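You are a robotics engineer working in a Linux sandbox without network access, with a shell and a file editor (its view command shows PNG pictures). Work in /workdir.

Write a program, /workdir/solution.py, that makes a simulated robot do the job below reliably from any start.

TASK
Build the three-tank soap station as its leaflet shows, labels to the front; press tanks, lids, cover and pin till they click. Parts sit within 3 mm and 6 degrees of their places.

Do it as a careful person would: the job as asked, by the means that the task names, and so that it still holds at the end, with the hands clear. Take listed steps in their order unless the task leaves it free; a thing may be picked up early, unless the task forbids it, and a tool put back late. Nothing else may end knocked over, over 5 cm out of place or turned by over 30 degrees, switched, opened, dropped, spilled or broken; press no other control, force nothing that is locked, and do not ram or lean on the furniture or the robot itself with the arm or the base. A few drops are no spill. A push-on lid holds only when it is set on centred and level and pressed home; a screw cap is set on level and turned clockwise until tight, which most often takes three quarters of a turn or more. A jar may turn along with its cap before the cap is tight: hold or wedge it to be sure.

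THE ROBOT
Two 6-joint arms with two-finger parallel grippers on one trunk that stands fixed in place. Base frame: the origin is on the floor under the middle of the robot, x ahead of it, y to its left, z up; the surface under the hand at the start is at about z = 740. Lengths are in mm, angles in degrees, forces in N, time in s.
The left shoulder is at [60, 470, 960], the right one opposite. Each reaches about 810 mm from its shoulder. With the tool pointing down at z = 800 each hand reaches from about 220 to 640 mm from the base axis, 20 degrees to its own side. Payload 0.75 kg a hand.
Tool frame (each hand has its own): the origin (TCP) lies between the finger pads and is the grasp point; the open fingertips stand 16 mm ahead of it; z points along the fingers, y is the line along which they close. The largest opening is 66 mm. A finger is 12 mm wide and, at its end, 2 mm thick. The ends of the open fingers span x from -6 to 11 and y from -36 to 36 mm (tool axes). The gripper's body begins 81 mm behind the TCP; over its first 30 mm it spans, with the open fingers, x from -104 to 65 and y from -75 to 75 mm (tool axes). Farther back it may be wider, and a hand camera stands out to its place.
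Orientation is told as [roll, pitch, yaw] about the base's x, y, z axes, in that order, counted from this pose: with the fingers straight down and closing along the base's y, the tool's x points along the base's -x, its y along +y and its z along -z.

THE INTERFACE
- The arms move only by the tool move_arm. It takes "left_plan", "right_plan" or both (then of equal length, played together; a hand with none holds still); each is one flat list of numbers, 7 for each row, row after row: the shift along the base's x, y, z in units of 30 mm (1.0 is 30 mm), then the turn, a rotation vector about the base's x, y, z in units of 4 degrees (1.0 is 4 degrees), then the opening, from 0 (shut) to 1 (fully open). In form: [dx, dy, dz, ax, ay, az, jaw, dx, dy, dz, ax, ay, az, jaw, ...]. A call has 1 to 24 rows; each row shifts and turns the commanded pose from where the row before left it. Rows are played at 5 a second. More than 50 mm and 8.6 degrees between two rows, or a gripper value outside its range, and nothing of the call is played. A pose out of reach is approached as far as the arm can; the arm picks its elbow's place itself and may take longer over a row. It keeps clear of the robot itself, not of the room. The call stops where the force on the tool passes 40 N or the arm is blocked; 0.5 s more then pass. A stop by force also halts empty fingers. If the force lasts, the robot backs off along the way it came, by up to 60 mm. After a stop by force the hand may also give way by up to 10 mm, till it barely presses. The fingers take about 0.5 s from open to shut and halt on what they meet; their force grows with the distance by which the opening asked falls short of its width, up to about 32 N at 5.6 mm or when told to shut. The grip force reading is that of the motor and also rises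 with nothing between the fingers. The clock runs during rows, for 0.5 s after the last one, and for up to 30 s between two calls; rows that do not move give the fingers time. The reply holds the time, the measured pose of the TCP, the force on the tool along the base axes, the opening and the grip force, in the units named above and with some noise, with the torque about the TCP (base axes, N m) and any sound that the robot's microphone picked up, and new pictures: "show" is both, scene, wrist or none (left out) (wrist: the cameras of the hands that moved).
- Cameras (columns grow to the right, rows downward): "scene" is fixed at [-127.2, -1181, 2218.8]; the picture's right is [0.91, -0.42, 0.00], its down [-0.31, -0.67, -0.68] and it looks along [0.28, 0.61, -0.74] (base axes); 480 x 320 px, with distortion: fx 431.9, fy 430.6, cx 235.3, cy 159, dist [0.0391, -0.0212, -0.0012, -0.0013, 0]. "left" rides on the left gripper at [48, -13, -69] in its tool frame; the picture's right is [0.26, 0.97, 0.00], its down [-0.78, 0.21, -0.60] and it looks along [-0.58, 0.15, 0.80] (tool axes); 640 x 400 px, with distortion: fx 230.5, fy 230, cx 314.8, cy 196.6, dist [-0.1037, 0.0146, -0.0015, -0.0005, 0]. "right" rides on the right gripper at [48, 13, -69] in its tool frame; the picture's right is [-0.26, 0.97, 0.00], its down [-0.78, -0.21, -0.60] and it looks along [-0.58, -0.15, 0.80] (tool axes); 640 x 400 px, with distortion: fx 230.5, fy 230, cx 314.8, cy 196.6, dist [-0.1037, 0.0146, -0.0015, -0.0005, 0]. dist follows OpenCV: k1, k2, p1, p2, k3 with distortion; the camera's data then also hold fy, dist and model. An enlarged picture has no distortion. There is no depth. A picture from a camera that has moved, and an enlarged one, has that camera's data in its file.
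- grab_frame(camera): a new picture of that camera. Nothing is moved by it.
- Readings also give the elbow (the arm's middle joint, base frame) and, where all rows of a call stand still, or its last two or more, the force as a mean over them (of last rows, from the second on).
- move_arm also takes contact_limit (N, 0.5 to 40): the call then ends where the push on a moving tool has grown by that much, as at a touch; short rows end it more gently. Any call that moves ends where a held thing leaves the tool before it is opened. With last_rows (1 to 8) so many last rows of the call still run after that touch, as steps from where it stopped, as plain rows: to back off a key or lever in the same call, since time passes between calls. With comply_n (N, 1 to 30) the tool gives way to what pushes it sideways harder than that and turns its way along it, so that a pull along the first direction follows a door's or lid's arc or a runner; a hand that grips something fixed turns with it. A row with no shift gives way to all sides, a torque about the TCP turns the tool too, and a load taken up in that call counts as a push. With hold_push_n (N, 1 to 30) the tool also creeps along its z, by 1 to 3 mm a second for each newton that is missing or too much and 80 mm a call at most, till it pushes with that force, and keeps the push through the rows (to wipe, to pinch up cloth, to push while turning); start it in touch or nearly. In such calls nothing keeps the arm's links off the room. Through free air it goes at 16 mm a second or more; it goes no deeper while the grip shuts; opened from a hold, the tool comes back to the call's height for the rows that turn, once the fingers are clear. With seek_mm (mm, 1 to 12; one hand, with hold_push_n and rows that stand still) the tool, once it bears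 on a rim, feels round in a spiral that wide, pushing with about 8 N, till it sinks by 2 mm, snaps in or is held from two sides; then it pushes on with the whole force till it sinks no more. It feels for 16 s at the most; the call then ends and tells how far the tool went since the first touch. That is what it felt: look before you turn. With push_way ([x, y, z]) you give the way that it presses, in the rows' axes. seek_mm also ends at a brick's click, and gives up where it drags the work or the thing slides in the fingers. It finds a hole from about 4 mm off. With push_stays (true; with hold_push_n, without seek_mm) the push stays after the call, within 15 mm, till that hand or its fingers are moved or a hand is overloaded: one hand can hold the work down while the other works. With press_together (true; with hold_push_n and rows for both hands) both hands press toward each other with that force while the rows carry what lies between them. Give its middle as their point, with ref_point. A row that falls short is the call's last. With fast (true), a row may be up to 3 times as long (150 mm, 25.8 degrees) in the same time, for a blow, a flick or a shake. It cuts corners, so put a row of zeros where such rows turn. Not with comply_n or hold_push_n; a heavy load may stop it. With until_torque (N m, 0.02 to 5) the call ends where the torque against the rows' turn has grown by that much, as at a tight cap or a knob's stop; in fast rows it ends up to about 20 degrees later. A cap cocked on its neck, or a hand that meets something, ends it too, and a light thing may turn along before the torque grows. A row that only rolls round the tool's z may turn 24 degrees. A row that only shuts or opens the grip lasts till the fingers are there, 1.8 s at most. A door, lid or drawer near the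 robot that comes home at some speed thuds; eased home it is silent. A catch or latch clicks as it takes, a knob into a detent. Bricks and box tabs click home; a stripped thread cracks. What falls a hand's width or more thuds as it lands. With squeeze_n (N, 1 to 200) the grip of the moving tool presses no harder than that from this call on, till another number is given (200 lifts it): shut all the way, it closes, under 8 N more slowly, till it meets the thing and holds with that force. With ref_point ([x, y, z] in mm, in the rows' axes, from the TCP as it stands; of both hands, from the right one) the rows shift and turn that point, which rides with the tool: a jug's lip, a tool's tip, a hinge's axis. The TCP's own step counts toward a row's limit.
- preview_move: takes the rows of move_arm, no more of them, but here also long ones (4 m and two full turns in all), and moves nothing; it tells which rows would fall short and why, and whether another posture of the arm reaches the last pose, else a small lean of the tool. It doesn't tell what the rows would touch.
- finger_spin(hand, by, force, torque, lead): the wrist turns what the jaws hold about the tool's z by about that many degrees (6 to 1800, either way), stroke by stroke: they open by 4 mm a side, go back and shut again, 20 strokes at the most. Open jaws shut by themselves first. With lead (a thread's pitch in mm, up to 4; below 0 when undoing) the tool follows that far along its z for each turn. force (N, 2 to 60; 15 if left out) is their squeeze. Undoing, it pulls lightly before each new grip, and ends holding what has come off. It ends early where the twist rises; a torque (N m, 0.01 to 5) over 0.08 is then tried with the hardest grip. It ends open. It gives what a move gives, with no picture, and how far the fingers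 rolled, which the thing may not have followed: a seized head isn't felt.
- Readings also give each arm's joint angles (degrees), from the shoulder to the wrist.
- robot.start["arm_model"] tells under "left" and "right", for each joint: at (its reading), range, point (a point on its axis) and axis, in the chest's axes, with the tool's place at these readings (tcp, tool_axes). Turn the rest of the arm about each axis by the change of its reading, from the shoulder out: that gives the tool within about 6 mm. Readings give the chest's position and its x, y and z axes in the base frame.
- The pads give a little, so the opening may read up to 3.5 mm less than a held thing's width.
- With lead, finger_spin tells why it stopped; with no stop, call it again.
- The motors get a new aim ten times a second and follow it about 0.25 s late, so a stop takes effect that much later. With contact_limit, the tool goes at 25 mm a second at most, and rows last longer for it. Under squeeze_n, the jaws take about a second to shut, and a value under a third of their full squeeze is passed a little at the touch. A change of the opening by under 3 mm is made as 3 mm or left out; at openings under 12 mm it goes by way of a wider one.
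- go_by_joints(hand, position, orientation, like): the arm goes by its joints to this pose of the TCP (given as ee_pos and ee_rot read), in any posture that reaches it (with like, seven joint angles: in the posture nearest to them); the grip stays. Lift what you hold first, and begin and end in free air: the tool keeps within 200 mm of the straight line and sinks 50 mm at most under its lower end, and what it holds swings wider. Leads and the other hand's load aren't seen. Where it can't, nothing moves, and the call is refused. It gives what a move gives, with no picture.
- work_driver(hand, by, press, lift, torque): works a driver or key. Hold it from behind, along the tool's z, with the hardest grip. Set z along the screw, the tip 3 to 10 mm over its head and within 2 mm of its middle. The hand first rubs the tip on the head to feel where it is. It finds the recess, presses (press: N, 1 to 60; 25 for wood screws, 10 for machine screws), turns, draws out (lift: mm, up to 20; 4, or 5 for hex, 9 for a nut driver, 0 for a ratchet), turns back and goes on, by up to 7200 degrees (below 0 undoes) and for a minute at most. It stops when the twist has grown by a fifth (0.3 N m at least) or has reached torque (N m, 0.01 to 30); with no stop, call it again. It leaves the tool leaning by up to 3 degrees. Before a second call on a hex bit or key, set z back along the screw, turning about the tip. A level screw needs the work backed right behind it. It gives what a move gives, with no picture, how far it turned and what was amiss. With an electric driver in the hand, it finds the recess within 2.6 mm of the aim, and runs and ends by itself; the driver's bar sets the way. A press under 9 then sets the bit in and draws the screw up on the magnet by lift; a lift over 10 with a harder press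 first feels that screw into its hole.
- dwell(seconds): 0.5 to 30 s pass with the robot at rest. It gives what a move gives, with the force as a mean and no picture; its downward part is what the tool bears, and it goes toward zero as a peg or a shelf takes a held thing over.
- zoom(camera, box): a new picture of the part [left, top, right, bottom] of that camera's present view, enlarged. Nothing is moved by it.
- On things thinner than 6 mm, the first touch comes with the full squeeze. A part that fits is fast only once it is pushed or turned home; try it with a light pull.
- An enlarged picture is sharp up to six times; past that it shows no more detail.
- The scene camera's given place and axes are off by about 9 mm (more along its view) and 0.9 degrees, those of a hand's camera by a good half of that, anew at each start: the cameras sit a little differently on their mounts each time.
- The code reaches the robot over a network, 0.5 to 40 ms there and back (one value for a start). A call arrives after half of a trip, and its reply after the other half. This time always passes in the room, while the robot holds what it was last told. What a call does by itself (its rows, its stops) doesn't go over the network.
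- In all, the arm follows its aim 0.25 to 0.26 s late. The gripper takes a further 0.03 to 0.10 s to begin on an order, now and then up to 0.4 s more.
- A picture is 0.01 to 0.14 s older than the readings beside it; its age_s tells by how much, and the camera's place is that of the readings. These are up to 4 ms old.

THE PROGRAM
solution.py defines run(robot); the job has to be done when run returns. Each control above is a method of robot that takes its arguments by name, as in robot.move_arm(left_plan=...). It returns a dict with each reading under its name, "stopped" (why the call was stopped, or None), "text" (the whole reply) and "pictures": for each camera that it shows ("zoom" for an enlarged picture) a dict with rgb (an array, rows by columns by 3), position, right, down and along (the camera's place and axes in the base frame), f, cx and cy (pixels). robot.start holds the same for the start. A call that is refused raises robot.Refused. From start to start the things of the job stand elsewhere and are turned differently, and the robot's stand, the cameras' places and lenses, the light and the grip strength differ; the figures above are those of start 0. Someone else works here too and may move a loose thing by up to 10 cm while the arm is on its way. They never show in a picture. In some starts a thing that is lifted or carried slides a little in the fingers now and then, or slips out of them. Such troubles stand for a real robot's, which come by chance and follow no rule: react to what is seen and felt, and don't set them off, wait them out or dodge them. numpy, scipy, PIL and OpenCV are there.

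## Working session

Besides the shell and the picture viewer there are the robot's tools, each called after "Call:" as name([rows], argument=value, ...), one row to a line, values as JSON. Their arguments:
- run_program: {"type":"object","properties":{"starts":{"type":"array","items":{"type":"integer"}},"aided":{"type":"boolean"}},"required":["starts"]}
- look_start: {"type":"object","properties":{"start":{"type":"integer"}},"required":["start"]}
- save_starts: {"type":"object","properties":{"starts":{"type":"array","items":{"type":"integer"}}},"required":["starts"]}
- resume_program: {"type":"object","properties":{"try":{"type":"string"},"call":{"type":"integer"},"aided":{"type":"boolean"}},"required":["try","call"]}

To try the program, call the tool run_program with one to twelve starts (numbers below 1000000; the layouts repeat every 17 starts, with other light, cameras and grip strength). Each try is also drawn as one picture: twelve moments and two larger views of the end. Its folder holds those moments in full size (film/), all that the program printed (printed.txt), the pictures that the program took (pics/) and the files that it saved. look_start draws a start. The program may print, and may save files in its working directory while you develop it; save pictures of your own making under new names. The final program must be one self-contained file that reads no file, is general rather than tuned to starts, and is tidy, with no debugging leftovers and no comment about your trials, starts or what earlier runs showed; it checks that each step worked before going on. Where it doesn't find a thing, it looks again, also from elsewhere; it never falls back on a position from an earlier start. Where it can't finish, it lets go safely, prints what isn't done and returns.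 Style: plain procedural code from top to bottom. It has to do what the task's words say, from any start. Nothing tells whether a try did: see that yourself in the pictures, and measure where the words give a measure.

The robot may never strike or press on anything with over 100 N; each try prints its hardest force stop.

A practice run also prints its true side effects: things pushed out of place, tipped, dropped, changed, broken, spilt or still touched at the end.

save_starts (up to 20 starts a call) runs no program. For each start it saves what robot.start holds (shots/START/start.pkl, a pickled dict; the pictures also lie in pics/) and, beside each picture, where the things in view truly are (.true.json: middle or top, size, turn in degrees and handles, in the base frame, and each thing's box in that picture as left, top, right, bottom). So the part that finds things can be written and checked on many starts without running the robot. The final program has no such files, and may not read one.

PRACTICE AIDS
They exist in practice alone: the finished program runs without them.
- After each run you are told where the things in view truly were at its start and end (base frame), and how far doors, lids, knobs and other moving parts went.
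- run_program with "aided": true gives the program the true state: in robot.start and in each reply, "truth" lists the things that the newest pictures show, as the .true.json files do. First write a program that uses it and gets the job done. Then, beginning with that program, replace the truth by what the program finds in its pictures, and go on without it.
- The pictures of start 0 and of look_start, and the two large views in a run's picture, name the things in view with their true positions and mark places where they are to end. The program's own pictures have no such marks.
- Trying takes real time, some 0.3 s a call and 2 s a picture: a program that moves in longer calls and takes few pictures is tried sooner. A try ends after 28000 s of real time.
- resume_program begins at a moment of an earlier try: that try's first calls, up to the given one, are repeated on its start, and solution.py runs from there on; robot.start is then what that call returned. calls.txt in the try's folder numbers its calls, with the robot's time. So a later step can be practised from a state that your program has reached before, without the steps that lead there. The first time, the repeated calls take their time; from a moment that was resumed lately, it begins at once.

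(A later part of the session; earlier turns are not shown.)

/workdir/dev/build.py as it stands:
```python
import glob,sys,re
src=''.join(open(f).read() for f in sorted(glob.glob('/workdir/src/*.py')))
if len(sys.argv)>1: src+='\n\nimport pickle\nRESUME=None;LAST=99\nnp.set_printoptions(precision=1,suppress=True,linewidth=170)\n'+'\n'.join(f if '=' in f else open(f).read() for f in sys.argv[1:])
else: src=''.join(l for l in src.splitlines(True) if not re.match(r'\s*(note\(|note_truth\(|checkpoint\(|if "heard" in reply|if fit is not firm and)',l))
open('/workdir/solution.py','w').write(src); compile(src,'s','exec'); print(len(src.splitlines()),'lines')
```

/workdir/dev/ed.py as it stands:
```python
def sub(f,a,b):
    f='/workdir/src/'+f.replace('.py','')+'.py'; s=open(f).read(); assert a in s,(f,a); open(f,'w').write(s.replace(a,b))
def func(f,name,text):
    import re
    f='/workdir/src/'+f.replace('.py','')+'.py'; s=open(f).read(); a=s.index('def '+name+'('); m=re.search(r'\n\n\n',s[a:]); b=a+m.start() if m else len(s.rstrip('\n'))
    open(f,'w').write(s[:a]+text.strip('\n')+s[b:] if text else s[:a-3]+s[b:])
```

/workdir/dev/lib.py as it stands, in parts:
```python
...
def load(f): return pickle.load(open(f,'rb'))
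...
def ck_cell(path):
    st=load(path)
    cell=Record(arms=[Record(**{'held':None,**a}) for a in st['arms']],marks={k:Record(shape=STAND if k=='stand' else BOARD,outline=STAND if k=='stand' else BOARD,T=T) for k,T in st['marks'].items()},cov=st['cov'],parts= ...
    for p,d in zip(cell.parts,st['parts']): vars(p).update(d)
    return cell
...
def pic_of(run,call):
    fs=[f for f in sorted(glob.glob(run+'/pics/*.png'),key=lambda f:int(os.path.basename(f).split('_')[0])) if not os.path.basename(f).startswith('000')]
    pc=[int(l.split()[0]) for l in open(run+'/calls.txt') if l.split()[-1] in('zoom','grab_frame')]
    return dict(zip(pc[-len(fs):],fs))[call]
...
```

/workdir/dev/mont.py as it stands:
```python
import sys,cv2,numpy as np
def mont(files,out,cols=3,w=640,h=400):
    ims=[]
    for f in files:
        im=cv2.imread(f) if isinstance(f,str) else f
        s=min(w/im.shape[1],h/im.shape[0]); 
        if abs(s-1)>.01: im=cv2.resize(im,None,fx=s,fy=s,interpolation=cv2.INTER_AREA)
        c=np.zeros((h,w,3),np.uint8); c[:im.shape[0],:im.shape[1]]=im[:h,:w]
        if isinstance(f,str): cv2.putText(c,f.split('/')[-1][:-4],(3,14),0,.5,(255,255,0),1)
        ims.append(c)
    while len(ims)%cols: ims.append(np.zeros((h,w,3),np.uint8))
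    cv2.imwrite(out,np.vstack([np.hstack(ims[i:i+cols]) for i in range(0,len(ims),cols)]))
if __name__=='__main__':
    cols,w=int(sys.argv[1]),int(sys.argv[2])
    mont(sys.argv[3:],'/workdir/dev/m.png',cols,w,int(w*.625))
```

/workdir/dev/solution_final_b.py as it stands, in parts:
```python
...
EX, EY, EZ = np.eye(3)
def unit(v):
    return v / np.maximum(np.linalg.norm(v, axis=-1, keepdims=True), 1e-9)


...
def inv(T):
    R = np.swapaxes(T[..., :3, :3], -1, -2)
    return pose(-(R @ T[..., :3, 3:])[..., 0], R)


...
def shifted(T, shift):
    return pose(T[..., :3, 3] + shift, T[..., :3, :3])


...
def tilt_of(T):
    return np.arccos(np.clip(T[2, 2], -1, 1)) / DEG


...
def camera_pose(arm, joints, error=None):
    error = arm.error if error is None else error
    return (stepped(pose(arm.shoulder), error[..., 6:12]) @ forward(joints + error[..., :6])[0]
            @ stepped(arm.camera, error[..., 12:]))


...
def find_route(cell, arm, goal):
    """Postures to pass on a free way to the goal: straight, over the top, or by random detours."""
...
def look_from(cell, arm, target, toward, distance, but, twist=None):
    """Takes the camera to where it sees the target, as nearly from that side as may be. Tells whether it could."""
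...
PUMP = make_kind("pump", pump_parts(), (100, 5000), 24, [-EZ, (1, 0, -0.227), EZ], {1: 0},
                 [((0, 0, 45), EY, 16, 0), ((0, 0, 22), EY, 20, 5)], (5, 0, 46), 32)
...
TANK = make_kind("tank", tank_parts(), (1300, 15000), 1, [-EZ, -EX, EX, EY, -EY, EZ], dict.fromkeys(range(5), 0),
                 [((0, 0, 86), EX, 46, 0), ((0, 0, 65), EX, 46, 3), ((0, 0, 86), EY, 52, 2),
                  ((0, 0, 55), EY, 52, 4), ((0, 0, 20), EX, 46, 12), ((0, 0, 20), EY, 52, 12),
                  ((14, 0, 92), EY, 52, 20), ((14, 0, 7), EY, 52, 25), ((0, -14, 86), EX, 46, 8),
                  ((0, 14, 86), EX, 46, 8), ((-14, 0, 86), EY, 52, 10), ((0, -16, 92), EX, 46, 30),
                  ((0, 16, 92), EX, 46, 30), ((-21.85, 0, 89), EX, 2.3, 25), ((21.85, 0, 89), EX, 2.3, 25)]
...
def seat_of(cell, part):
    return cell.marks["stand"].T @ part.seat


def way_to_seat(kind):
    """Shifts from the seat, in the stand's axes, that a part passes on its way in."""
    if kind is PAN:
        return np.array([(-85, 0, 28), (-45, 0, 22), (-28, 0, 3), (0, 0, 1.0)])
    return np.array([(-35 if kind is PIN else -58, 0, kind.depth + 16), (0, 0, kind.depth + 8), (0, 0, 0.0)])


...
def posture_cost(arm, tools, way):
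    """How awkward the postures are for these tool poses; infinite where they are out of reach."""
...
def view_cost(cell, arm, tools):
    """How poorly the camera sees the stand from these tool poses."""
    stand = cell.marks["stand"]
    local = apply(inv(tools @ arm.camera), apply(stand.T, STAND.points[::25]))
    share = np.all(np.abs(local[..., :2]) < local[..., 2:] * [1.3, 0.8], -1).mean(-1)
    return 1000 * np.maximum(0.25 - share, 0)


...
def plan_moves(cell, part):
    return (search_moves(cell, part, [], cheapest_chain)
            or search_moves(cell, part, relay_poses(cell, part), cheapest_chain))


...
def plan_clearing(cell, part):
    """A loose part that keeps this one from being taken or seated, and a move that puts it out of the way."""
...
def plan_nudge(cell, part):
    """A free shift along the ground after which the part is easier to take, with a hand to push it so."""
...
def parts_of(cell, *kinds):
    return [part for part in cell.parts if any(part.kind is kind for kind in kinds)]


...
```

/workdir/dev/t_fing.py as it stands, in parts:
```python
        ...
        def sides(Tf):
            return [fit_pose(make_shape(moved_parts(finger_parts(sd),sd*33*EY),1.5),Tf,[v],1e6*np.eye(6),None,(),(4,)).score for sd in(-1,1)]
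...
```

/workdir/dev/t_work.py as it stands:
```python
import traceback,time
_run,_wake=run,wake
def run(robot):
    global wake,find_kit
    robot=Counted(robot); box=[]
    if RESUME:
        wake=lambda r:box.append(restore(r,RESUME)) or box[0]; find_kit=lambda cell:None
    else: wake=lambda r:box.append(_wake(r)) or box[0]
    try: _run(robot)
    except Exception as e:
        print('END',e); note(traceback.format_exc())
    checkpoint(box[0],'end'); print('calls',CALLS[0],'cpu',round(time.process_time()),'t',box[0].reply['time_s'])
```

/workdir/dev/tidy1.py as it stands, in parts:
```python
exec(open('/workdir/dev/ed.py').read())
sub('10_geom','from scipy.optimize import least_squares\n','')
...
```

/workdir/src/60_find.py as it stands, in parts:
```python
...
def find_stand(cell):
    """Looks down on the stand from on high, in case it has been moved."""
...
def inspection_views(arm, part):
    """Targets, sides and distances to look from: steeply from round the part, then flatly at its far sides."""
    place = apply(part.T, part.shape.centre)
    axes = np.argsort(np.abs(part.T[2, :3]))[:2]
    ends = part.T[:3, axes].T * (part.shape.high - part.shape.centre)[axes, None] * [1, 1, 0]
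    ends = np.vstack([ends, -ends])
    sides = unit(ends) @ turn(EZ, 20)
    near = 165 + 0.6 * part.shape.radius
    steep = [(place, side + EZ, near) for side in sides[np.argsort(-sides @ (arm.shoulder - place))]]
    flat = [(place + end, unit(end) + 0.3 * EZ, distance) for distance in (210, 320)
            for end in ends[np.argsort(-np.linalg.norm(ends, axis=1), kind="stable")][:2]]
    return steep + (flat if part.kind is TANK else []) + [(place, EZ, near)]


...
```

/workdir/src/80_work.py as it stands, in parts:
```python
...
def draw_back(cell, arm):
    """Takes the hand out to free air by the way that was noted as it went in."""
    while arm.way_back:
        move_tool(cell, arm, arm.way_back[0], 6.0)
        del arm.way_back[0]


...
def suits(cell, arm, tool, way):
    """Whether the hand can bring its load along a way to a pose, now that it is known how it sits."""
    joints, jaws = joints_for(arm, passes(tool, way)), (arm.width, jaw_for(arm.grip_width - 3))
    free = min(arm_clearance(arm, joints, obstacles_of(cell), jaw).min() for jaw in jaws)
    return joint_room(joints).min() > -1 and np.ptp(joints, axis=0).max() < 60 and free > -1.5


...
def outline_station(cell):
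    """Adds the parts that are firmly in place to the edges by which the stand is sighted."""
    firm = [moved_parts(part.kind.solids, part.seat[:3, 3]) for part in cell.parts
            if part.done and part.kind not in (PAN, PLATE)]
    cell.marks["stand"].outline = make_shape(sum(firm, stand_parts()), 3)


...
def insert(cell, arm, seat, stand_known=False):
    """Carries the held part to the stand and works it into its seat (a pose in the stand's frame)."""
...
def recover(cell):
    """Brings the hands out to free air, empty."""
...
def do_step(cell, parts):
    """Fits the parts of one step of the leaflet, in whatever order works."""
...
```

Call:
resume_program(try="044_start77", call=831)

```text
start 77: the program ran to its end; ended at 2361 s after 340 calls; force stops 0; side effects: none; picture: runs/047_start77/film.png
truly, at the start (base frame, mm): drip pan middle [609.0, 240.0, 758.0], turned -90.0 degrees; pump unit middle [450.0, 291.0, 776.0], turned 49.0 degrees; green push plate middle [475.0, 101.0, 768.0], turned -15.0 degrees; pump unit middle [395.0, 230.0, 778.0], turned -90.0 degrees; orange push plate middle [515.0, 318.0, 768.0], turned 52.0 degrees; pump unit middle [383.0, 352.0, 776.0], turned -44.0 degrees; blue push plate middle [524.0, 168.0, 768.0], turned 16.0 degrees; soap tank middle [640.0, -420.0, 799.0], turned -90.0 degrees; soap lid middle [525.0, -330.0, 758.0], turned -90.0 degrees; lotion tank middle [624.0, -195.0, 773.0], turned -3.0 degrees; lotion lid middle [559.0, -412.0, 758.0], turned -170.0 degrees; gel tank middle [640.0, -330.0, 799.0], turned -90.0 degrees; gel lid middle [356.0, -344.0, 758.0], turned -101.0 degrees; top cover middle [445.0, -416.0, 768.0], turned -87.0 degrees; lock pin middle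 [562.0, -182.0, 756.0], turned 172.0 degrees; tank stand middle [545.0, -50.0, 850.0], turned -90.0 degrees
truly, at the end (base frame, mm): drip pan middle [529.0, -50.0, 768.0], turned -90.0 degrees; pump unit middle [659.0, -115.0, 763.0], turned 104.0 degrees; green push plate middle [475.0, 101.0, 768.0], turned -15.0 degrees; pump unit middle [551.0, -50.0, 822.0], turned -3.0 degrees; orange push plate middle [515.0, 318.0, 768.0], turned 52.0 degrees; pump unit middle [551.0, 9.0, 822.0], turned 52.0 degrees; blue push plate middle [524.0, 168.0, 768.0], turned 16.0 degrees; soap tank middle [640.0, -420.0, 799.0], turned -90.0 degrees; soap lid middle [525.0, -330.0, 758.0], turned -90.0 degrees; lotion tank middle [624.0, -195.0, 773.0], turned -3.0 degrees; lotion lid middle [559.0, -412.0, 758.0], turned -170.0 degrees; gel tank middle [640.0, -330.0, 799.0], turned -90.0 degrees; gel lid middle [356.0, -343.0, 757.0], turned -100.0 degrees; top cover middle [446.0, -416.0, 768.0], turned -88.0 degrees; lock pin middle [562.0, -182.0, 756.0], turned 172.0 degrees
the gel pump is not where it seemed to be
the gel pump is not where it seemed to be
the gel pump is not where it seemed to be
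the gel pump is not where it seemed to be
the gel pump is not found
the gel pump is not where it seemed to be
the gel pump is not where it seemed to be
the gel pump is not where it seemed to be
the gel pump is not where it seemed to be
the gel pump could not be fitted
Not fitted: gel pump, orange push plate, green push plate, blue push plate, lotion tank, soap tank, gel tank, lotion lid, soap lid, gel lid, top cover, lock pin
calls 340 cpu 124 t 2361.3
```

```bash
cd /workdir; grep -v "  lag\|  drive" runs/047_start77/log.txt | grep -v "mark\|fingers" | cut -c1-160 | head -120; ls runs/047_start77/pics | wc -l
```

```text
7 kit 0.44 1575 [553.  -57.9 751.3]
10 stand right 0.48 1036 [ 0.5  0.9 -1.3 -0.4  0.2 -0.1] [4.2 4.3 5.2 0.7 0.7 0.8]
10 board right 0.5 532 [ 0.4  1.  -0.9 -0.1  0.3 -0. ] [1.7 1.7 0.9 0.2 0.2 0.3]
14 stand right 0.52 414 [ 1.9  0.4  1.3  0.  -0.3  0.1] [1.3 1.2 1.1 0.2 0.2 0.2]
14 board right 0.45 314 [-0.5  0.   0.2 -0.  -0.1 -0.1] [0.8 0.8 0.7 0.1 0.2 0.1]
17 stand right 0.41 1115 [-0.  -0.9 -0.3 -0.   0.  -0.1] [1.2 1.1 0.9 0.1 0.2 0.2]
17 board right 0.53 544 [ 0.1 -0.4  0.7 -0.  -0.1  0.1] [0.8 0.7 0.6 0.1 0.1 0.1]
21 stand right 0.0 0 [0. 0. 0. 0. 0. 0.] [1.2 1.3 2.1 0.3 0.2 0.2]
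21 board right 0.36 323 [ 0.1 -2.  -1.  -0.1  0.  -0.1] [1.4 1.4 2.2 0.3 0.2 0.2]
25 stand right 0.52 196 [-1.4 -0.1 -0.3  0.   0.2  0.1] [1.1 0.7 1.  0.2 0.2 0.2]
25 board right 0.49 689 [ 0.6 -0.4  0.5  0.1 -0.  -0. ] [0.7 0.5 0.7 0.1 0.1 0.1]
29 stand right 0.42 1163 [-1.2  0.7 -0.4  0.   0.   0.1] [0.8 0.9 0.9 0.1 0.1 0.1]
29 board right 0.31 239 [-0.2  0.7 -0.9  0.   0.1  0.1] [0.6 0.6 0.6 0.1 0.1 0.1]
33 stand left 0.41 882 [12.2 -7.2 13.3 -1.9 -2.   0.6] [24.2 17.8 20.   2.4  2.9  2.7]
33 board left 0.51 489 [-0.1  0.7 -1.4  0.4  0.7  0.1] [0.9 1.  1.  0.3 0.3 0.3]
37 stand left 0.46 424 [-2.7 -0.8 -1.5 -0.   0.2 -0.2] [2.3 2.  1.9 0.3 0.3 0.3]
37 board left 0.57 553 [-0.2  0.1  0.3  0.1  0.1  0.1] [0.7 0.6 0.7 0.1 0.2 0.1]
40 stand left 0.34 997 [ 0.3 -0.5  0.7 -0.  -0.1 -0. ] [1.7 1.4 1.2 0.2 0.3 0.2]
40 board left 0.51 779 [ 0.7 -1.7  1.  -0.  -0.2 -0.1] [1.8 1.4 1.3 0.2 0.3 0.2]
44 stand left 0.0 0 [0. 0. 0. 0. 0. 0.] [3.  2.5 3.5 0.3 0.3 0.2]
44 board left 0.45 511 [-3.1 -0.4 -1.9 -0.1  0.4  0.2] [3.  2.5 3.6 0.3 0.3 0.2]
48 stand left 0.37 244 [-2.4  0.   0.1 -0.1  0.1 -0.2] [1.1 0.6 1.  0.2 0.2 0.2]
48 board left 0.43 763 [ 0.5 -0.5  0.2 -0.  -0.1  0. ] [0.7 0.5 0.7 0.1 0.1 0.1]
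53 stand left 0.5 459 [ 0.1 -0.7  0.7  0.  -0.1 -0. ] [1.4 1.1 1.6 0.2 0.2 0.2]
53 board left 0.52 720 [ 0.1 -0.5  0.2 -0.  -0.1 -0. ] [0.6 0.6 0.7 0.1 0.1 0.1]
53 green push plate [ 523.8 -326.2  756. ] 3040 0.26 14 243 105
53 soap tank [ 523.8 -326.2  756. ] 3040 0.15 -39 797 175
53 soap lid [ 523.8 -326.2  756. ] 3040 0.47 81 306 1
53 green push plate [471.4 100.  756. ] 1408 0.34 54 354 2
53 soap tank [471.4 100.  756. ] 1408 0.08 -103 859 178
53 soap lid [471.4 100.  756. ] 1408 0.22 16 366 86
53 soap tank [ 675.4 -438.5  756. ] 9888 0.35 170 984 1
53 soap tank [ 621.  -426.7  756. ] 9888 0.35 161 910 0
53 green push plate [470.3  57.6 756. ] 720 0.06 -40 309 83
53 soap lid [470.3  57.6 756. ] 720 0.06 -48 338 11
53 green push plate [744.6 160.2 756. ] 560 0.1 -33 411 81
53 blue push plate [ 351.8 -340.1  756. ] 2496 0.26 18 304 68
53 gel tank [ 351.8 -340.1  756. ] 2496 0.14 -53 700 177
53 gel lid [ 351.8 -340.1  756. ] 2496 0.41 83 393 26
53 blue push plate [520.3 168.1 756. ] 1376 0.34 49 322 2
53 gel tank [520.3 168.1 756. ] 1376 0.11 -76 926 175
53 gel lid [520.3 168.1 756. ] 1376 0.23 21 389 85
53 gel tank [ 648.7 -329.7  756. ] 5520 0.38 202 1021 0
53 gel lid [ 648.7 -329.7  756. ] 5520 0.28 23 315 60
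53 gel tank [ 620.6 -334.7  756. ] 5520 0.4 151 697 0
53 gel lid [ 620.6 -334.7  756. ] 5520 0.24 31 471 90
53 blue push plate [725.6  86.4 756. ] 432 0.11 -24 406 105
53 orange push plate [ 557.8 -408.   756. ] 3216 0.31 32 287 92
53 lotion tank [ 557.8 -408.   756. ] 3216 0.09 -89 863 179
53 lotion lid [ 557.8 -408.   756. ] 3216 0.43 76 337 1
53 lotion tank [ 625.5 -184.7  756. ] 13216 0.49 243 768 91
53 lotion tank [ 604.1 -218.8  756. ] 13216 0.45 203 723 91
53 orange push plate [511.7 320.8 756. ] 1344 0.42 65 290 2
53 lotion tank [511.7 320.8 756. ] 1344 0.14 -30 539 175
53 lotion lid [511.7 320.8 756. ] 1344 0.22 10 294 92
53 orange push plate [ 557.1 -175.7  756. ] 1024 0.12 -15 230 19
53 lotion lid [ 557.1 -175.7  756. ] 1024 0.13 -23 324 59
53 orange push plate [734.8 123.7 756. ] 592 0.09 -33 390 10
53 lock pin [ 556.3 -176.6  756. ] 1280 0.26 41 447 98
53 top cover [ 444.9 -386.6  756. ] 8304 0.7 379 822 15
53 top cover [ 444.6 -343.5  756. ] 8304 0.41 161 928 15
53 gel pump [746.4 113.6 756. ] 752 0.14 -47 488 66
53 gel pump [ 659.8 -109.9  756. ] 1504 0.27 8 261 75
53 gel pump [746.2  56.8 756. ] 528 0.16 -34 419 73
53 top cover [317.5 195.3 756. ] 10224 0.36 112 932 35
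53 top cover [310.  219.9 756. ] 10224 0.37 119 907 24
53 gel pump [ 621.8 -123.6  756. ] 144 0.2 -6 150 81
53 gel pump [672.9  68.8 756. ] 944 0.18 -14 237 86
53 gel pump [746.2 300.5 756. ] 768 0.08 -43 271 66
53 CHECKPOINT gel pump
53 TROUBLE the gel pump is not where it seemed to be
53 CHECKPOINT gel pump
58 stand right 0.56 837 [ 0.8  1.4  0.1  0.  -0.1  0. ] [0.8 0.8 0.8 0.1 0.1 0.1]
58 board right 0.81 100 [-0.1  0.5 -0.3  0.1  0.   0. ] [0.5 0.6 0.5 0.1 0.1 0.1]
61 stand right 0.53 140 [-0.2  1.   1.1  0.1  0.  -0. ] [0.6 0.6 0.7 0.1 0.1 0.1]
61 board right 0.69 82 [-0.4  0.2  0.5  0.  -0.   0.1] [0.6 0.5 0.6 0.1 0.1 0.1]
65 stand right 0.5 1234 [ 0.7 -1.  -0.3 -0.1  0.  -0. ] [0.6 0.7 0.6 0.1 0.1 0.1]
65 board right 0.63 521 [ 0.7  0.3  0.2 -0.  -0.  -0. ] [0.5 0.6 0.5 0.1 0.1 0.1]
65 gel pump [ 651.9 -109.6  756. ] 1248 0.36 40 324 77
65 gel pump [744.8   0.1 756. ] 928 0.14 -31 325 96
65 gel pump [748.4 106.3 756. ] 592 0.2 -19 417 81
65 gel pump [747.8  59.  756. ] 560 0.12 -40 320 14
65 gel pump [323.8 -45.2 756. ] 1168 0.17 -7 104 6
65 gel pump [ 323.8 -107.9  756. ] 1216 0.19 -5 124 62
65 gel pump [743.7 384.3 756. ] 544 0.21 -2 71 69
65 TROUBLE the gel pump is not where it seemed to be
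65 CHECKPOINT gel pump
69 stand right 0.57 853 [ 0.3  0.3 -0.3 -0.  -0.  -0. ] [0.5 0.5 0.5 0.1 0.1 0.1]
69 board right 0.81 100 [-0.1  0.3 -0.2  0.   0.   0. ] [0.5 0.5 0.5 0.1 0.1 0.1]
72 stand right 0.53 141 [ 0.1  0.4  0.4  0.1  0.1 -0. ] [0.6 0.5 0.7 0.1 0.1 0.1]
72 board right 0.72 82 [-0.1 -0.   0.  -0.  -0.   0. ] [0.6 0.5 0.6 0.1 0.1 0.1]
76 stand right 0.49 1271 [-0.2 -0.8 -0.  -0.   0.   0. ] [0.6 0.6 0.6 0.1 0.1 0.1]
76 board right 0.61 528 [ 0.3  0.3  0.5 -0.  -0.   0. ] [0.5 0.6 0.5 0.1 0.1 0.1]
76 gel pump [ 652.  -109.5  756. ] 1248 0.32 26 323 77
76 gel pump [746.5   3.1 756. ] 720 0.14 -31 308 78
76 gel pump [748.3 105.2 756. ] 560 0.18 -18 311 76
76 gel pump [747.9  57.1 756. ] 560 0.11 -35 265 27
76 gel pump [323.7 -67.9 756. ] 1216 0.17 -6 97 90
76 gel pump [ 322.4 -114.6  756. ] 688 0.15 -11 125 59
76 gel pump [319.5 -28.4 756. ] 240 0.18 -6 104 71
76 TROUBLE the gel pump is not where it seemed to be
76 CHECKPOINT gel pump
80 stand right 0.56 852 [-0.1  0.4 -0.4 -0.  -0.   0. ] [0.5 0.5 0.5 0.1 0.1 0.1]
80 board right 0.81 101 [-0.2  0.2 -0.2  0.   0.   0. ] [0.5 0.5 0.5 0.1 0.1 0.1]
83 stand right 0.56 138 [ 0.   0.3  0.5  0.1  0.  -0. ] [0.6 0.5 0.6 0.1 0.1 0.1]
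83 board right 0.7 81 [-0.2  0.2  0.3  0.  -0.   0.1] [0.6 0.5 0.5 0.1 0.1 0.1]
87 stand right 0.49 1247 [ 0.2 -0.9 -0.1 -0.   0.  -0. ] [0.6 0.6 0.6 0.1 0.1 0.1]
87 board right 0.62 529 [ 0.6  0.2  0.3 -0.  -0.  -0. ] [0.5 0.6 0.5 0.1 0.1 0.1]
87 gel pump [ 652.  -109.5  756. ] 1248 0.35 35 318 78
87 gel pump [746.5   3.1 756. ] 720 0.15 -33 375 71
87 gel pump [748.4 105.8 756. ] 576 0.19 -20 423 84
87 gel pump [748.   58.7 756. ] 544 0.11 -41 308 79
87 gel pump [ 323.9 -107.8  756. ] 1216 0.18 -7 126 68
87 gel pump [326.4 -63.2 756. ] 768 0.21 -3 126 66
87 gel pump [320.7 -30.8 756. ] 352 0.23 -1 103 68
87 TROUBLE the gel pump is not where it seemed to be
87 CHECKPOINT gel pump
91 stand right 0.57 833 [-0.1  0.4 -0.2 -0.  -0.  -0. ] [0.5 0.5 0.5 0.1 0.1 0.1]
91 board right 0.81 100 [-0.1  0.2 -0.2  0.   0.   0. ] [0.5 0.5 0.5 0.1 0.1 0.1]
94 stand right 0.55 137 [-0.3 -0.1 -0.2  0.   0.  -0. ] [0.6 0.5 0.7 0.1 0.1 0.1]
208
```

```bash
cd /workdir; sed -n 140,311p src/70_plan.py; cat > /tmp/t.py <<'EOF'
exec(open('/workdir/dev/lib.py').read())
cell=ck_cell('/workdir/runs/047_start77/ck_0065.pkl'); outline_station(cell)
for c in sorted(glob.glob('/workdir/runs/047_start77/ck_*.pkl'))[:3]: print(c, ck_cell(c).parts[3].T)
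EOF
python3 /tmp/t.py
```

```text
def view_cost(cell, arm, tools):
    """How poorly the camera sees the stand from these tool poses."""
    stand = cell.marks["stand"]
    local = apply(inv(tools @ arm.camera), apply(stand.T, STAND.points[::25]))
    share = np.all(np.abs(local[..., :2]) < local[..., 2:] * [1.3, 0.8], -1).mean(-1)
    return 1000 * np.maximum(0.25 - share, 0)


def hold_costs(cell, part, tools, ways):
    """What it costs to hold the part at each stop, turned each way, by each hand and grip."""
    grips = part.kind.grips
    costs = np.stack([np.concatenate([posture_cost(arm, tools[stops], way) for stops, way in
                                      zip((slice(0, 1), slice(1, 2), slice(2, None)), ways)]) for arm in cell.arms], 2)
    for g, width in enumerate(grips.width):
        points, slack = hand_points(0, jaw_for(width))
        free = (tools[2:, :, g, 2, :3] @ points.T - slack).min(-1) + tools[2:, :, g, 2, 3] - BOARD_Z
        costs[2:, :, :, g] += np.where(free > 0.8, 20 / (np.abs(free) + 0.5), np.inf)[..., None]
    for hand, arm in enumerate(cell.arms):
        costs[1, :, hand] += view_cost(cell, arm, shifted(tools[1], ways[1][0]))
    upward = 1 + tools[..., 2, :3] @ GAZE
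    upward[1] *= 2.25
    costs += 20 * upward[:, :, None]
    for stop, failed in enumerate((part.fumbles, part.misfits)):
        for hand, grip, penalty in failed:
            costs[stop, :, hand] += penalty * np.exp(-(gap(grips.T, grip)[1] / 25) ** 2)
    return costs + grips.cost + FAIR_CROWDING


def search_moves(cell, part, relays, choose):
    """The best moves over these relay poses, each with its hand, grip and end. Crowding is checked as needed."""
    kind, grips = part.kind, part.kind.grips
    stops = np.array([part.T, seat_of(cell, part), *(T for T, _ in relays)])
    ways = [way_from(cell, part), way_to_seat(kind) @ stops[1, :3, :3].T] + [way_to_rest(kind)] * len(relays)
    tools = (stops[:, None] @ kind.turns)[:, :, None] @ grips.T
    costs, checked = hold_costs(cell, part, tools, ways), set()
    costs[2:] += np.reshape([risk / 2 for _, risk in relays], (-1, 1, 1, 1))
    least = costs.min(1)
    while len(checked) < 3000 and (chain := choose(least.reshape(len(stops), -1))):
        moves, holds = [], []
        for start, end, hold in chain:
            hand, g = divmod(hold, len(grips.T))
            first, last = (costs[stop, :, hand, g].argmin() for stop in (start, end))
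            holds += [(start, first, hand, g), (end, last, hand, g)]
            moves.append(Record(arm=cell.arms[hand], grip=grips.T[g], width=grips.width[g], final=end == 1,
                                twist=kind.turns[first], end=stops[end] @ kind.turns[last]))
        for stop, twist, hand, g in sorted(set(holds) - checked):
            checked.add((stop, twist, hand, g))
            cost, _ = crowding(cell, cell.arms[hand], part, tools[stop, twist, g], grips.width[g], ways[stop])
            allowed = cost < GRAZE_COST or (stop == 0 and len(relays) > 0)
            costs[stop, twist, hand, g] += cost - FAIR_CROWDING if allowed else np.inf
            least[stop, hand, g] = costs[stop, :, hand, g].min()
            if cost > FAIR_CROWDING + 1 + len(checked) / 15:
                break
        else:
            return moves
    return None


def plan_moves(cell, part):
    return (search_moves(cell, part, [], cheapest_chain)
            or search_moves(cell, part, relay_poses(cell, part), cheapest_chain))


def is_tight(cell, part, move):
    """Whether the fingers have less than their usual room where this move takes the part."""
    tool = part.T @ move.twist @ move.grip
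    return crowding(cell, move.arm, part, tool, move.width, way_from(cell, part))[0] > NARROW_COST


def loose_near(cell, part, places):
    """The other loose parts, the nearest to any of the places first."""
    def distance(other):
        return np.linalg.norm(apply(other.T, other.shape.centre) - places, axis=-1).min()

    loose = [other for other in cell.parts if other is not part and other.T is not None and not other.fitted]
    return sorted(loose, key=distance)


def plan_removal(cell, other, places, margin):
    """A move that puts a part down that far from the places."""
    taboo = [(place, other.shape.radius + margin) for place in places]
    moves = search_moves(cell, other, relay_poses(cell, other, 7, taboo), cheapest_way_out)
    return moves and (other, moves[0])


def plan_clearing(cell, part):
    """A loose part that keeps this one from being taken or seated, and a move that puts it out of the way."""
    front = shifted(seat_of(cell, part), way_to_seat(part.kind)[0])
    ends, rest = apply(np.array([part.T, front]), part.shape.centre), list(cell.parts)
    for other in loose_near(cell, part, ends)[:7]:
        rest = [one for one in rest if one is not other]
        if moves := plan_moves(Record(**{**vars(cell), "parts": rest}), part):
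            stops = [*ends, *(apply(move.end, part.shape.centre) for move in moves)]
            if removal := plan_removal(cell, other, stops, part.shape.radius + 25):
                return removal
            rest.append(other)
    return None


def plan_thinning(cell, part):
    """A move that takes a near neighbour well away from the part, to leave room for a push."""
    middle = apply(part.T, part.shape.centre)[None]
    for other in loose_near(cell, part, middle)[:3]:
        near = np.linalg.norm(apply(other.T, other.shape.centre) - middle) < other.shape.radius + part.shape.radius + 60
        if near and (removal := plan_removal(cell, other, middle, part.shape.radius + 90)):
            return removal
    return None


def easiest_grip(cell, part, T):
    """The least cost at which a hand could take the part, if it lay so."""
    grips, way, best = part.kind.grips, way_to_rest(part.kind), np.inf
    for arm in cell.arms:
        costs = posture_cost(arm, T @ grips.T, way) + grips.cost + 30 * (1 + (T @ grips.T)[:, 2, 2])
        for g in np.argsort(costs)[:40]:
            if costs[g] < best:
                best = min(best, costs[g] + crowding(cell, arm, part, T @ grips.T[g], grips.width[g], way)[0])
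    return best


def fingertip_poses(point):
    """Tool poses from all round that have the lower corner of the shut fingertips at a point."""
    ways = sphere_directions(160)
    R = (frames_along(-ways[ways[:, 2] > 0.55])[:, None] @ turn(EZ, np.arange(0, 360, 30))).reshape(-1, 3, 3)
    tips = np.array([(-2, 0, 16), (8.1, 0, 16)]) @ R.transpose(0, 2, 1)
    lower = 0.5 + np.clip((tips[:, 0, 2] - tips[:, 1, 2]) / 3, -0.5, 0.5)[:, None]
    return pose(point - (1 - lower) * tips[:, 0] - lower * tips[:, 1], R)


def best_hand(cell, part, tools, way, width=0):
    """The arm and the one of these tool poses that go the way most easily with the fingers at that width, if any."""
    best, choice = np.inf, None
    for arm in cell.arms:
        swing = np.abs(joints_for(arm, tools) - arm.joints).sum(1)
        costs = posture_cost(arm, tools, way) + 60 * (1 + tools[:, 2, 2]) + 0.05 * swing
        for i in np.argsort(costs)[:90]:
            if costs[i] < best:
                extra = crowding(cell, arm, part, tools[i], width, way)[0]
                if extra < GRAZE_COST and costs[i] + extra < best:
                    best, choice = costs[i] + extra, (arm, tools[i])
    return choice


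def pushing_poses(part, way):
    """Tool poses that have the shut fingers just short of a part, low down and in line with its middle."""
    middle, foot = apply(part.T, part.shape.centre), apply(part.T, part.shape.corners)[:, 2].min()
    steps, tools = np.outer(np.arange(part.shape.radius + 36, 0, -1.5), -way), []
    for tool in fingertip_poses(np.r_[middle[:2], 0.7 * foot + 0.3 * middle[2] + 2]):
        free = clearance(apply(tool, hand_points(0, 0)[0][::2]) + steps[:, None], 0.0, [(part.shape, part.T)], 5.0)
        if free[0] > 3 > free.min():
            tools.append(shifted(tool, steps[np.argmax(free < 3) - 1]))
    return np.array(tools).reshape(-1, 4, 4)


def plan_nudge(cell, part):
    """A free shift along the ground after which the part is easier to take, with a hand to push it so."""
    now, offers = easiest_grip(cell, part, part.T), []
    points, obstacles = apply(shifted(part.T, 2 * EZ), part.kind.points), obstacles_of(cell, part)
    for length, angle in itertools.product((7, 13, 24, 45), range(0, 360, 30)):
        shift = turn(EZ, angle) @ EX * length
        free = clearance(points + np.linspace(0 * shift, shift, 6)[:, None], 0.0, obstacles)
        x, y, _ = apply(inv(cell.marks["board"].T) @ shifted(part.T, shift), part.shape.centre)
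        if x > TABLE_FRONT + 16 and abs(y) < 540 and free.min() > min(free[0], 1) - 0.5:
            offers.append((easiest_grip(cell, part, shifted(part.T, shift)) + 0.3 * length, shift))
    for cost, shift in sorted(offers, key=lambda offer: offer[0]):
        stroke = shift + 4 * unit(shift)
        way = np.array([40 * EZ, 0 * EZ, stroke])
        if cost < 0.7 * now and (choice := best_hand(cell, part, pushing_poses(part, unit(shift)), way)):
            return *choice, stroke
    return None
/workdir/runs/047_start77/ck_0053.pkl None
/workdir/runs/047_start77/ck_0065.pkl None
/workdir/runs/047_start77/ck_0076.pkl None
```

```bash
cd /workdir; cat > /tmp/t.py <<'EOF'
exec(open('/workdir/dev/lib.py').read())
cks=sorted(glob.glob('/workdir/runs/047_start77/ck_*.pkl'))
cell=ck_cell(cks[1]); outline_station(cell); p=cell.parts[3]; print(p.last); p.T=p.last
def travel(cell,arm,goal,opening=None):
    find_route(cell,arm,goal); cell.goal=goal
for arm in cell.arms[::-1]:
  for k in (1,1.3,1.6):
    r=[]
    for target,side,d in inspection_views(arm,p):
        ok=look_from(cell,arm,target,side,d*k,[p])
        r.append(ok and tuple(np.round(unit(camera_pose(arm,cell.goal)[:3,3]-target),1).tolist()))
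    print(arm.hand,k,r)
t=time.time(); m=plan_moves(cell,p); print(m and [(x.arm.hand,x.width,round(tilt_of(x.end@x.grip))) for x in m],time.time()-t)
if not m:
    c=plan_clearing(cell,p); print('clear',c and c[0].name); n=plan_nudge(cell,p); print('nudge',n and n[2])
EOF
python3 /tmp/t.py
```

```text
[[  -0.22   -0.06   -0.97  679.45]
 [  -0.03   -1.      0.07 -111.89]
 [  -0.97    0.05    0.22  757.38]
 [   0.      0.      0.      1.  ]]
right 1 [False, False, False, False, False]
right 1.3 [(-0.4, -0.6, 0.7), (-0.5, -0.4, 0.8), (0.0, -0.7, 0.8), False, (-0.1, -0.3, 0.9)]
right 1.6 [(-0.4, -0.6, 0.7), (-0.6, 0.3, 0.7), (-0.1, -0.4, 0.9), (-0.4, 0.3, 0.8), (-0.1, -0.3, 1.0)]
left 1 [False, False, False, False, False]
left 1.3 [False, False, False, False, False]
left 1.6 [(-0.6, 0.3, 0.7), (-0.0, 1.0, 0.3), (-0.7, 0.1, 0.7), False, (-0.6, 0.2, 0.8)]
None 3.5491526126861572
clear None
nudge None
```

```bash
cd /workdir; cp src_bak_044/60_find.py src/60_find.py; cat > /tmp/e.py <<'EOF'
exec(open('/workdir/dev/ed.py').read())
sub('60_find','''    """Targets, sides and distances to look from: steeply from round the part, then flatly at its far sides."""''',
'''    """Targets, sides and distances to look from: steeply from round the part, then flatly at its far sides,
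    then from above, and from farther off in case there is no room near it."""''')
sub('60_find','''    return steep + (flat if part.kind is TANK else []) + [(place, EZ, near)]''',
'''    far = [(place, side, 1.5 * near) for _, side, _ in steep[:2]]
    return steep + (flat if part.kind is TANK else []) + [(place, EZ, near)] + far''')
EOF
python3 /tmp/e.py
cat > /tmp/t.py <<'EOF'
exec(open('/workdir/dev/lib.py').read())
run='/workdir/runs/044_start77'
pc=[int(l.split()[0]) for l in open(run+'/calls.txt') if l.split()[-1] in('zoom','grab_frame')]
for c in pc:
    f=os.path.basename(pic_of(run,c))
    if 340<=int(f[:3])<=376: print(c,f)
EOF
python3 /tmp/t.py; python3 dev/t_77.py | head -8
```

```text
305 341_right.png
306 342_zoom.png
315 352_zoom.png
319 356_right.png
320 357_zoom.png
326 364_left.png
332 370_right.png
333 371_zoom.png
335 374_right.png
336 375_zoom.png
fingers left 0.54 541 [ 0.37  0.31 -3.73  0.21  0.64 -0.09]
True [ 1.03 -0.13 -3.32  0.18 -0.54 -0.08]
fingers right 0.54 443 [ 1.96 -2.61  6.14 -0.12  0.05  0.51]
True [ 1.88  2.89  6.13 -0.11 -0.03  0.42]
[[ -0.34  -0.01   0.94 -38.38]
 [ -0.01   1.     0.01  -0.39]
 [ -0.94  -0.    -0.34  27.15]
 [  0.     0.     0.     1.  ]] 78.79606034027235
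```

```bash
cd /workdir; cat > dev/t_swung77.py <<'EOF'
_find_kit,_wake0,_make_arm=find_kit,wake,make_arm
G77=np.array([[-0.34,-0.01,0.94,-38.38],[-0.01,1,0.01,-0.39],[-0.94,0,-0.34,27.15],[0,0,0,1.]])
_u,_,_v=np.linalg.svd(G77[:3,:3]); G77[:3,:3]=_u@_v
def make_arm(start,hand):
    a=_make_arm(start,hand)
    if hand=='right': a.opening=0.0; a.width=start['right_width']
    return a
def wake(robot):
    st=dict(robot.start); pics={}
    robot.move_arm(right_plan=[-0.5,-0.2,0.1,0,0,0,0]*6+[0,-0.3,0.7,0,0,0,0]*6)
    for h in ('left','right'):
        r=robot.grab_frame(camera=h); pics[h]=r['pictures'][h]
    st.update(r); st['pictures']=pics
    if 'arm_model' not in st: st['arm_model']=pickle.load(open('/workdir/shots/77/start.pkl','rb'))['arm_model']
    robot.start=st
    cell=_wake0(robot); a=cell.arms[1]
    a.held,a.grip_width,a.gripped,a.in_hand=cell.parts[3],16.0,G77,G77
    a.error[12:]=[1.88,2.89,6.13,-0.11,-0.03,0.42]
    return cell
def find_kit(cell):
    _find_kit(cell)
    for p in cell.parts[:3]:
        p.T=seat_of(cell,p); p.fitted=p.done=True
    cell.parts[3].T=seat_of(cell,cell.parts[3])
    outline_station(cell)
def build_station(cell):
    arm,part=cell.arms[1],cell.parts[3]; S=cell.marks['stand'].T
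    seats=part.seat@PUMP.turns; way=way_to_seat(PUMP)
    costs=posture_cost(arm,S@seats@inv(G77),way)+view_cost(cell,arm,shifted(S@seats@inv(G77),way[0]))
    seat=next(seats[i] for i in np.argsort(costs) if suits(cell,arm,S@seats[i]@inv(G77),way))
    try:
        try: insert(cell,arm,seat)
        except Trouble as t:
            print(t); draw_back(cell,arm); find_stand(cell); insert(cell,arm,seat,True)
    except Trouble as t:
        print(t); recover(cell)
    do_step(cell, parts_of(cell, PUMP))
EOF
python3 dev/build.py dev/dbg.py dev/t_swung77.py dev/t_work.py
```

```text
2703 lines
```

Call:
resume_program(try="044_start77", call=320)

```text
start 77: the program ran to its end; ended at 582 s after 38 calls; force stops 2, the hardest at 47 N; side effects: none; picture: runs/048_start77/film.png
truly, at the start (base frame, mm): drip pan middle [609.0, 240.0, 758.0], turned -90.0 degrees; pump unit middle [450.0, 291.0, 776.0], turned 49.0 degrees; green push plate middle [475.0, 101.0, 768.0], turned -15.0 degrees; pump unit middle [395.0, 230.0, 778.0], turned -90.0 degrees; orange push plate middle [515.0, 318.0, 768.0], turned 52.0 degrees; pump unit middle [383.0, 352.0, 776.0], turned -44.0 degrees; blue push plate middle [524.0, 168.0, 768.0], turned 16.0 degrees; soap tank middle [640.0, -420.0, 799.0], turned -90.0 degrees; soap lid middle [525.0, -330.0, 758.0], turned -90.0 degrees; lotion tank middle [624.0, -195.0, 773.0], turned -3.0 degrees; lotion lid middle [559.0, -412.0, 758.0], turned -170.0 degrees; gel tank middle [640.0, -330.0, 799.0], turned -90.0 degrees; gel lid middle [356.0, -344.0, 758.0], turned -101.0 degrees; top cover middle [445.0, -416.0, 768.0], turned -87.0 degrees; lock pin middle [562.0, -182.0, 756.0], turned 172.0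 degrees; tank stand middle [545.0, -50.0, 850.0], turned -90.0 degrees
truly, at the end (base frame, mm): drip pan middle [524.0, -51.0, 768.0], turned -86.0 degrees; pump unit middle [337.0, -41.0, 753.0], turned -47.0 degrees; green push plate middle [475.0, 101.0, 768.0], turned -15.0 degrees; pump unit middle [551.0, -50.0, 822.0], turned -3.0 degrees; orange push plate middle [515.0, 318.0, 768.0], turned 52.0 degrees; pump unit middle [551.0, 9.0, 822.0], turned 52.0 degrees; blue push plate middle [524.0, 168.0, 768.0], turned 16.0 degrees; soap tank middle [640.0, -420.0, 799.0], turned -90.0 degrees; soap lid middle [525.0, -330.0, 758.0], turned -90.0 degrees; lotion tank middle [624.0, -195.0, 773.0], turned -3.0 degrees; lotion lid middle [559.0, -412.0, 758.0], turned -170.0 degrees; gel tank middle [640.0, -330.0, 799.0], turned -90.0 degrees; gel lid middle [355.0, -343.0, 757.0], turned -100.0 degrees; top cover middle [449.0, -415.0, 767.0], turned -88.0 degrees; lock pin middle [562.0, -182.0, 756.0], turned 172.0 degrees
the right arm stopped: stopped in row 3 (right hand): the force on the tool passed its limit at 47 N (the readings are from after the stop); the commanded pose is now the measured one
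the right arm stopped: stopped in row 3 (right hand): the force on the tool passed its limit at 40 N (the readings are from after the stop); the commanded pose is now the measured one
Not fitted: gel pump, orange push plate, green push plate, blue push plate, lotion tank, soap tank, gel tank, lotion lid, soap lid, gel lid, top cover, lock pin
calls 38 cpu 13 t 582.1
```

```bash
cd /workdir; cut -c1-230 runs/048_start77/log.txt | grep -v "  lag" | head -70; tail -42 runs/048_start77/calls.txt | tr '\n' ';'
```

```text
3 fingers left 0.16 633 [ 18.   10.5 -13.8  -0.1   0.2   0.1]
5 fingers left 0.47 616 [ 1.1 -0.  -3.6  0.   0.6  0.1]
5 fingers right 0.12 704 [-11.2  -1.  -15.1  -0.2   0.5  -0.1]
7 fingers right 0.13 701 [  4.2   6.3 -19.    0.3   0.2   0.2]
8    drive 17 [ -2.3   1.1 -11.2] [-6.3 -2.3 -1.2] [ 483  307 -394  185   69  120] [21 96 35 -5 15 58] [22 85 55 30 30 30]
9    drive 4 [  7.2 -12.7  -0.8] [ -8.8 -10.8  -0.7] [ 41  18 -39  17   5   5] [-129   10  -18  -72   27    4] [21 81 57 30 29 25]
10 kit 0.45 1164 [526.2 -74.7 723.6]
13    drive 51 [-3.7  4.9 -3.4] [-0.3 -1.6  1. ] [-151 -338  664  423 -267   19] [ 78  22  29 -17 -23 -25] [25 81 57 33 29 25]
14    drive 4 [ 0.7 -0.7  0.3] [-1.6 -0.7  4. ] [ 14  62  -1 -26   9 -35] [-15  -1   0  26   1 -41] [22 77 46 28 29 18]
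15 stand right 0.19 66 [12.1  6.3  8.3  1.5 -0.2  1.2] [6.  7.  5.6 0.9 0.8 0.9]
15 board right 0.1 184 [ 3.8  2.   3.2  0.3 -0.4 -0.1] [5.6 6.7 5.6 0.9 0.8 0.6]
16 HEARD ['stops so far: 1, the hardest at 47 N', 'stopped in row 3 (right hand): the force on the tool passed its limit at 47 N (the readings are from after the stop); the commanded pose is now the measured one'] stopped in row 3
19    drive 27 [-0.6  0.6  1.7] [-4.1 -6.3 -0.1] [ 527   44 -347 -648  166  312] [ -6 -26  13  50 -17 -10] [22 78 46 31 29 13]
20    drive 4 [-0.4  1.  -0.2] [-2.3 -4.8  1.2] [  1  87 -35  -5   2   1] [ -3  12 -20  43   4 -23] [22 76 49 31 29 13]
21 stand right 0.08 1088 [ 1.2  1.7  2.   0.1 -0.1  0.3] [6.2 4.6 2.5 0.6 0.6 0.8]
21 board right 0.21 788 [ 7.2  1.5 -2.6 -0.6  0.4 -0.7] [5.8 4.1 2.5 0.6 0.6 0.4]
21 load gel pump 0.0 0 [-0.  0.  0. -0. -0. -0.] 0.0 [-0.  0.  0. -0. -0. -0.] 
22 HEARD ['stops so far: 2, the hardest at 47 N', 'stopped in row 3 (right hand): the force on the tool passed its limit at 40 N (the readings are from after the stop); the commanded pose is now the measured one'] stopped in row 3
24    drive 4 [-2.5 -1.4 -9.8] [ 4.6  6.  -2.9] [ 19 -25  21  -9  16  17] [  3 103   3  38 -13 -45] [22 76 46 31 29 13]
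25    drive 3 [-1.4 -0.8 -1.8] [ 1.2  1.3 -2.8] [  0 -10   0  -4   1   5] [ 4 19 -3 14 32  4] [ 22 124  45  33  29  22]
26 stand right 0.07 963 [ 3.2  0.1  0.2 -0.1  0.1 -0.1] [6.1 4.7 2.6 0.6 0.6 0.8]
26 board right 0.21 771 [ 6.4  3.8  0.8 -0.2  0.3 -0.5] [5.8 4.2 2.6 0.6 0.6 0.4]
26 load gel pump 0.0 0 [ 0.  0.  0. -0.  0. -0.] 0.0 [ 0.  0.  0. -0.  0. -0.] 
27    drive 20 [-1.4  1.6  0.3] [ 2.9  5.7 -4. ] [ 125 -163  159   17   39   80] [ 18   2 -10  14   0  58] [ 22 128  45  33  29  21]
28    drive 1 [ 1.9 -1.3  0.3] [ 0.8  2.1 -1.8] [-2  0  1 -1  0 -6] [-25  -1  -6   3  10 -17] [ 22 128  46  28  29  18]
29    drive 1 [ 0.5 -0.3  0.2] [ 0.2 -0.9 -0.8] [ 3  0  1  0 -1  2] [-5  1 -7 -3 10 -2] [ 11 128  46  29  29  12]
30 push 1.0 [ 0.8  0.7  2.7 -0.1  0.1  0.1] [0.9 1.7 1.7] 14.4
30 put [-0.7 -0.7 -4.1  0.1 -0.1 -0.1]
33    drive 2 [-0.8 -0.3 -0.5] [ 4.3  5.8 -2.5] [  0 -13   3   1  10   0] [ 1 -2 13 17 -2  6] [ 12 128  46  29  33  13]
34    drive 5 [ 0.7 -1.2  0.7] [ 3.1  4.8 -2.6] [  2 -34   3   0  30  -1] [ -7 -10   4 -20  19 -24] [ 12 128  46  26  33  14]
35    drive 3 [-0.6 -0.1 -1.4] [0.3 0.  0.3] [ 1 -3 -1 -1 -4  0] [-12  25  -2  18  39   7] [22 85 55 30 30 30]
37    drive 27 [-1.8 -0.1  4.3] [ 5.  -1.3  1.9] [-700 -648  249   61  345 -227] [-18 -94   8  10 -32 -67] [ 12 128  46  22  31  14]
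38 CHECKPOINT end
317 509.9 s move_arm;318 511.2 s move_arm;319 511.2 s grab_frame;320 511.3 s zoom;321 514.2 s move_arm;322 514.2 s grab_frame;323 514.2 s grab_frame;324 515.4 s go_by_joints;325 515.4 s grab_frame;326 518.8 s go_by_joints;327 518.8 s grab_frame;328 523.8 s move_arm;329 525.1 s move_arm;330 525.1 s grab_frame;331 535.3 s move_arm;332 540.7 s move_arm;333 542.4 s move_arm;334 543.7 s move_arm;335 543.7 s grab_frame;336 545.8 s move_arm;337 546.5 s go_by_joints;338 552.2 s move_arm;339 553.3 s move_arm;340 554.6 s move_arm;341 554.6 s grab_frame;342 556.8 s move_arm;343 557.5 s go_by_joints;344 558.9 s move_arm;345 560.0 s move_arm;346 560.0 s grab_frame;347 566.4 s move_arm;348 567.1 s move_arm;349 567.8 s move_arm;350 568.7 s move_arm;351 569.4 s move_arm;352 570.5 s move_arm;353 571.4 s move_arm;354 573.0 s move_arm;355 574.1 s move_arm;356 579.5 s move_arm;357 580.6 s move_arm;358 582.1 s move_arm;
```

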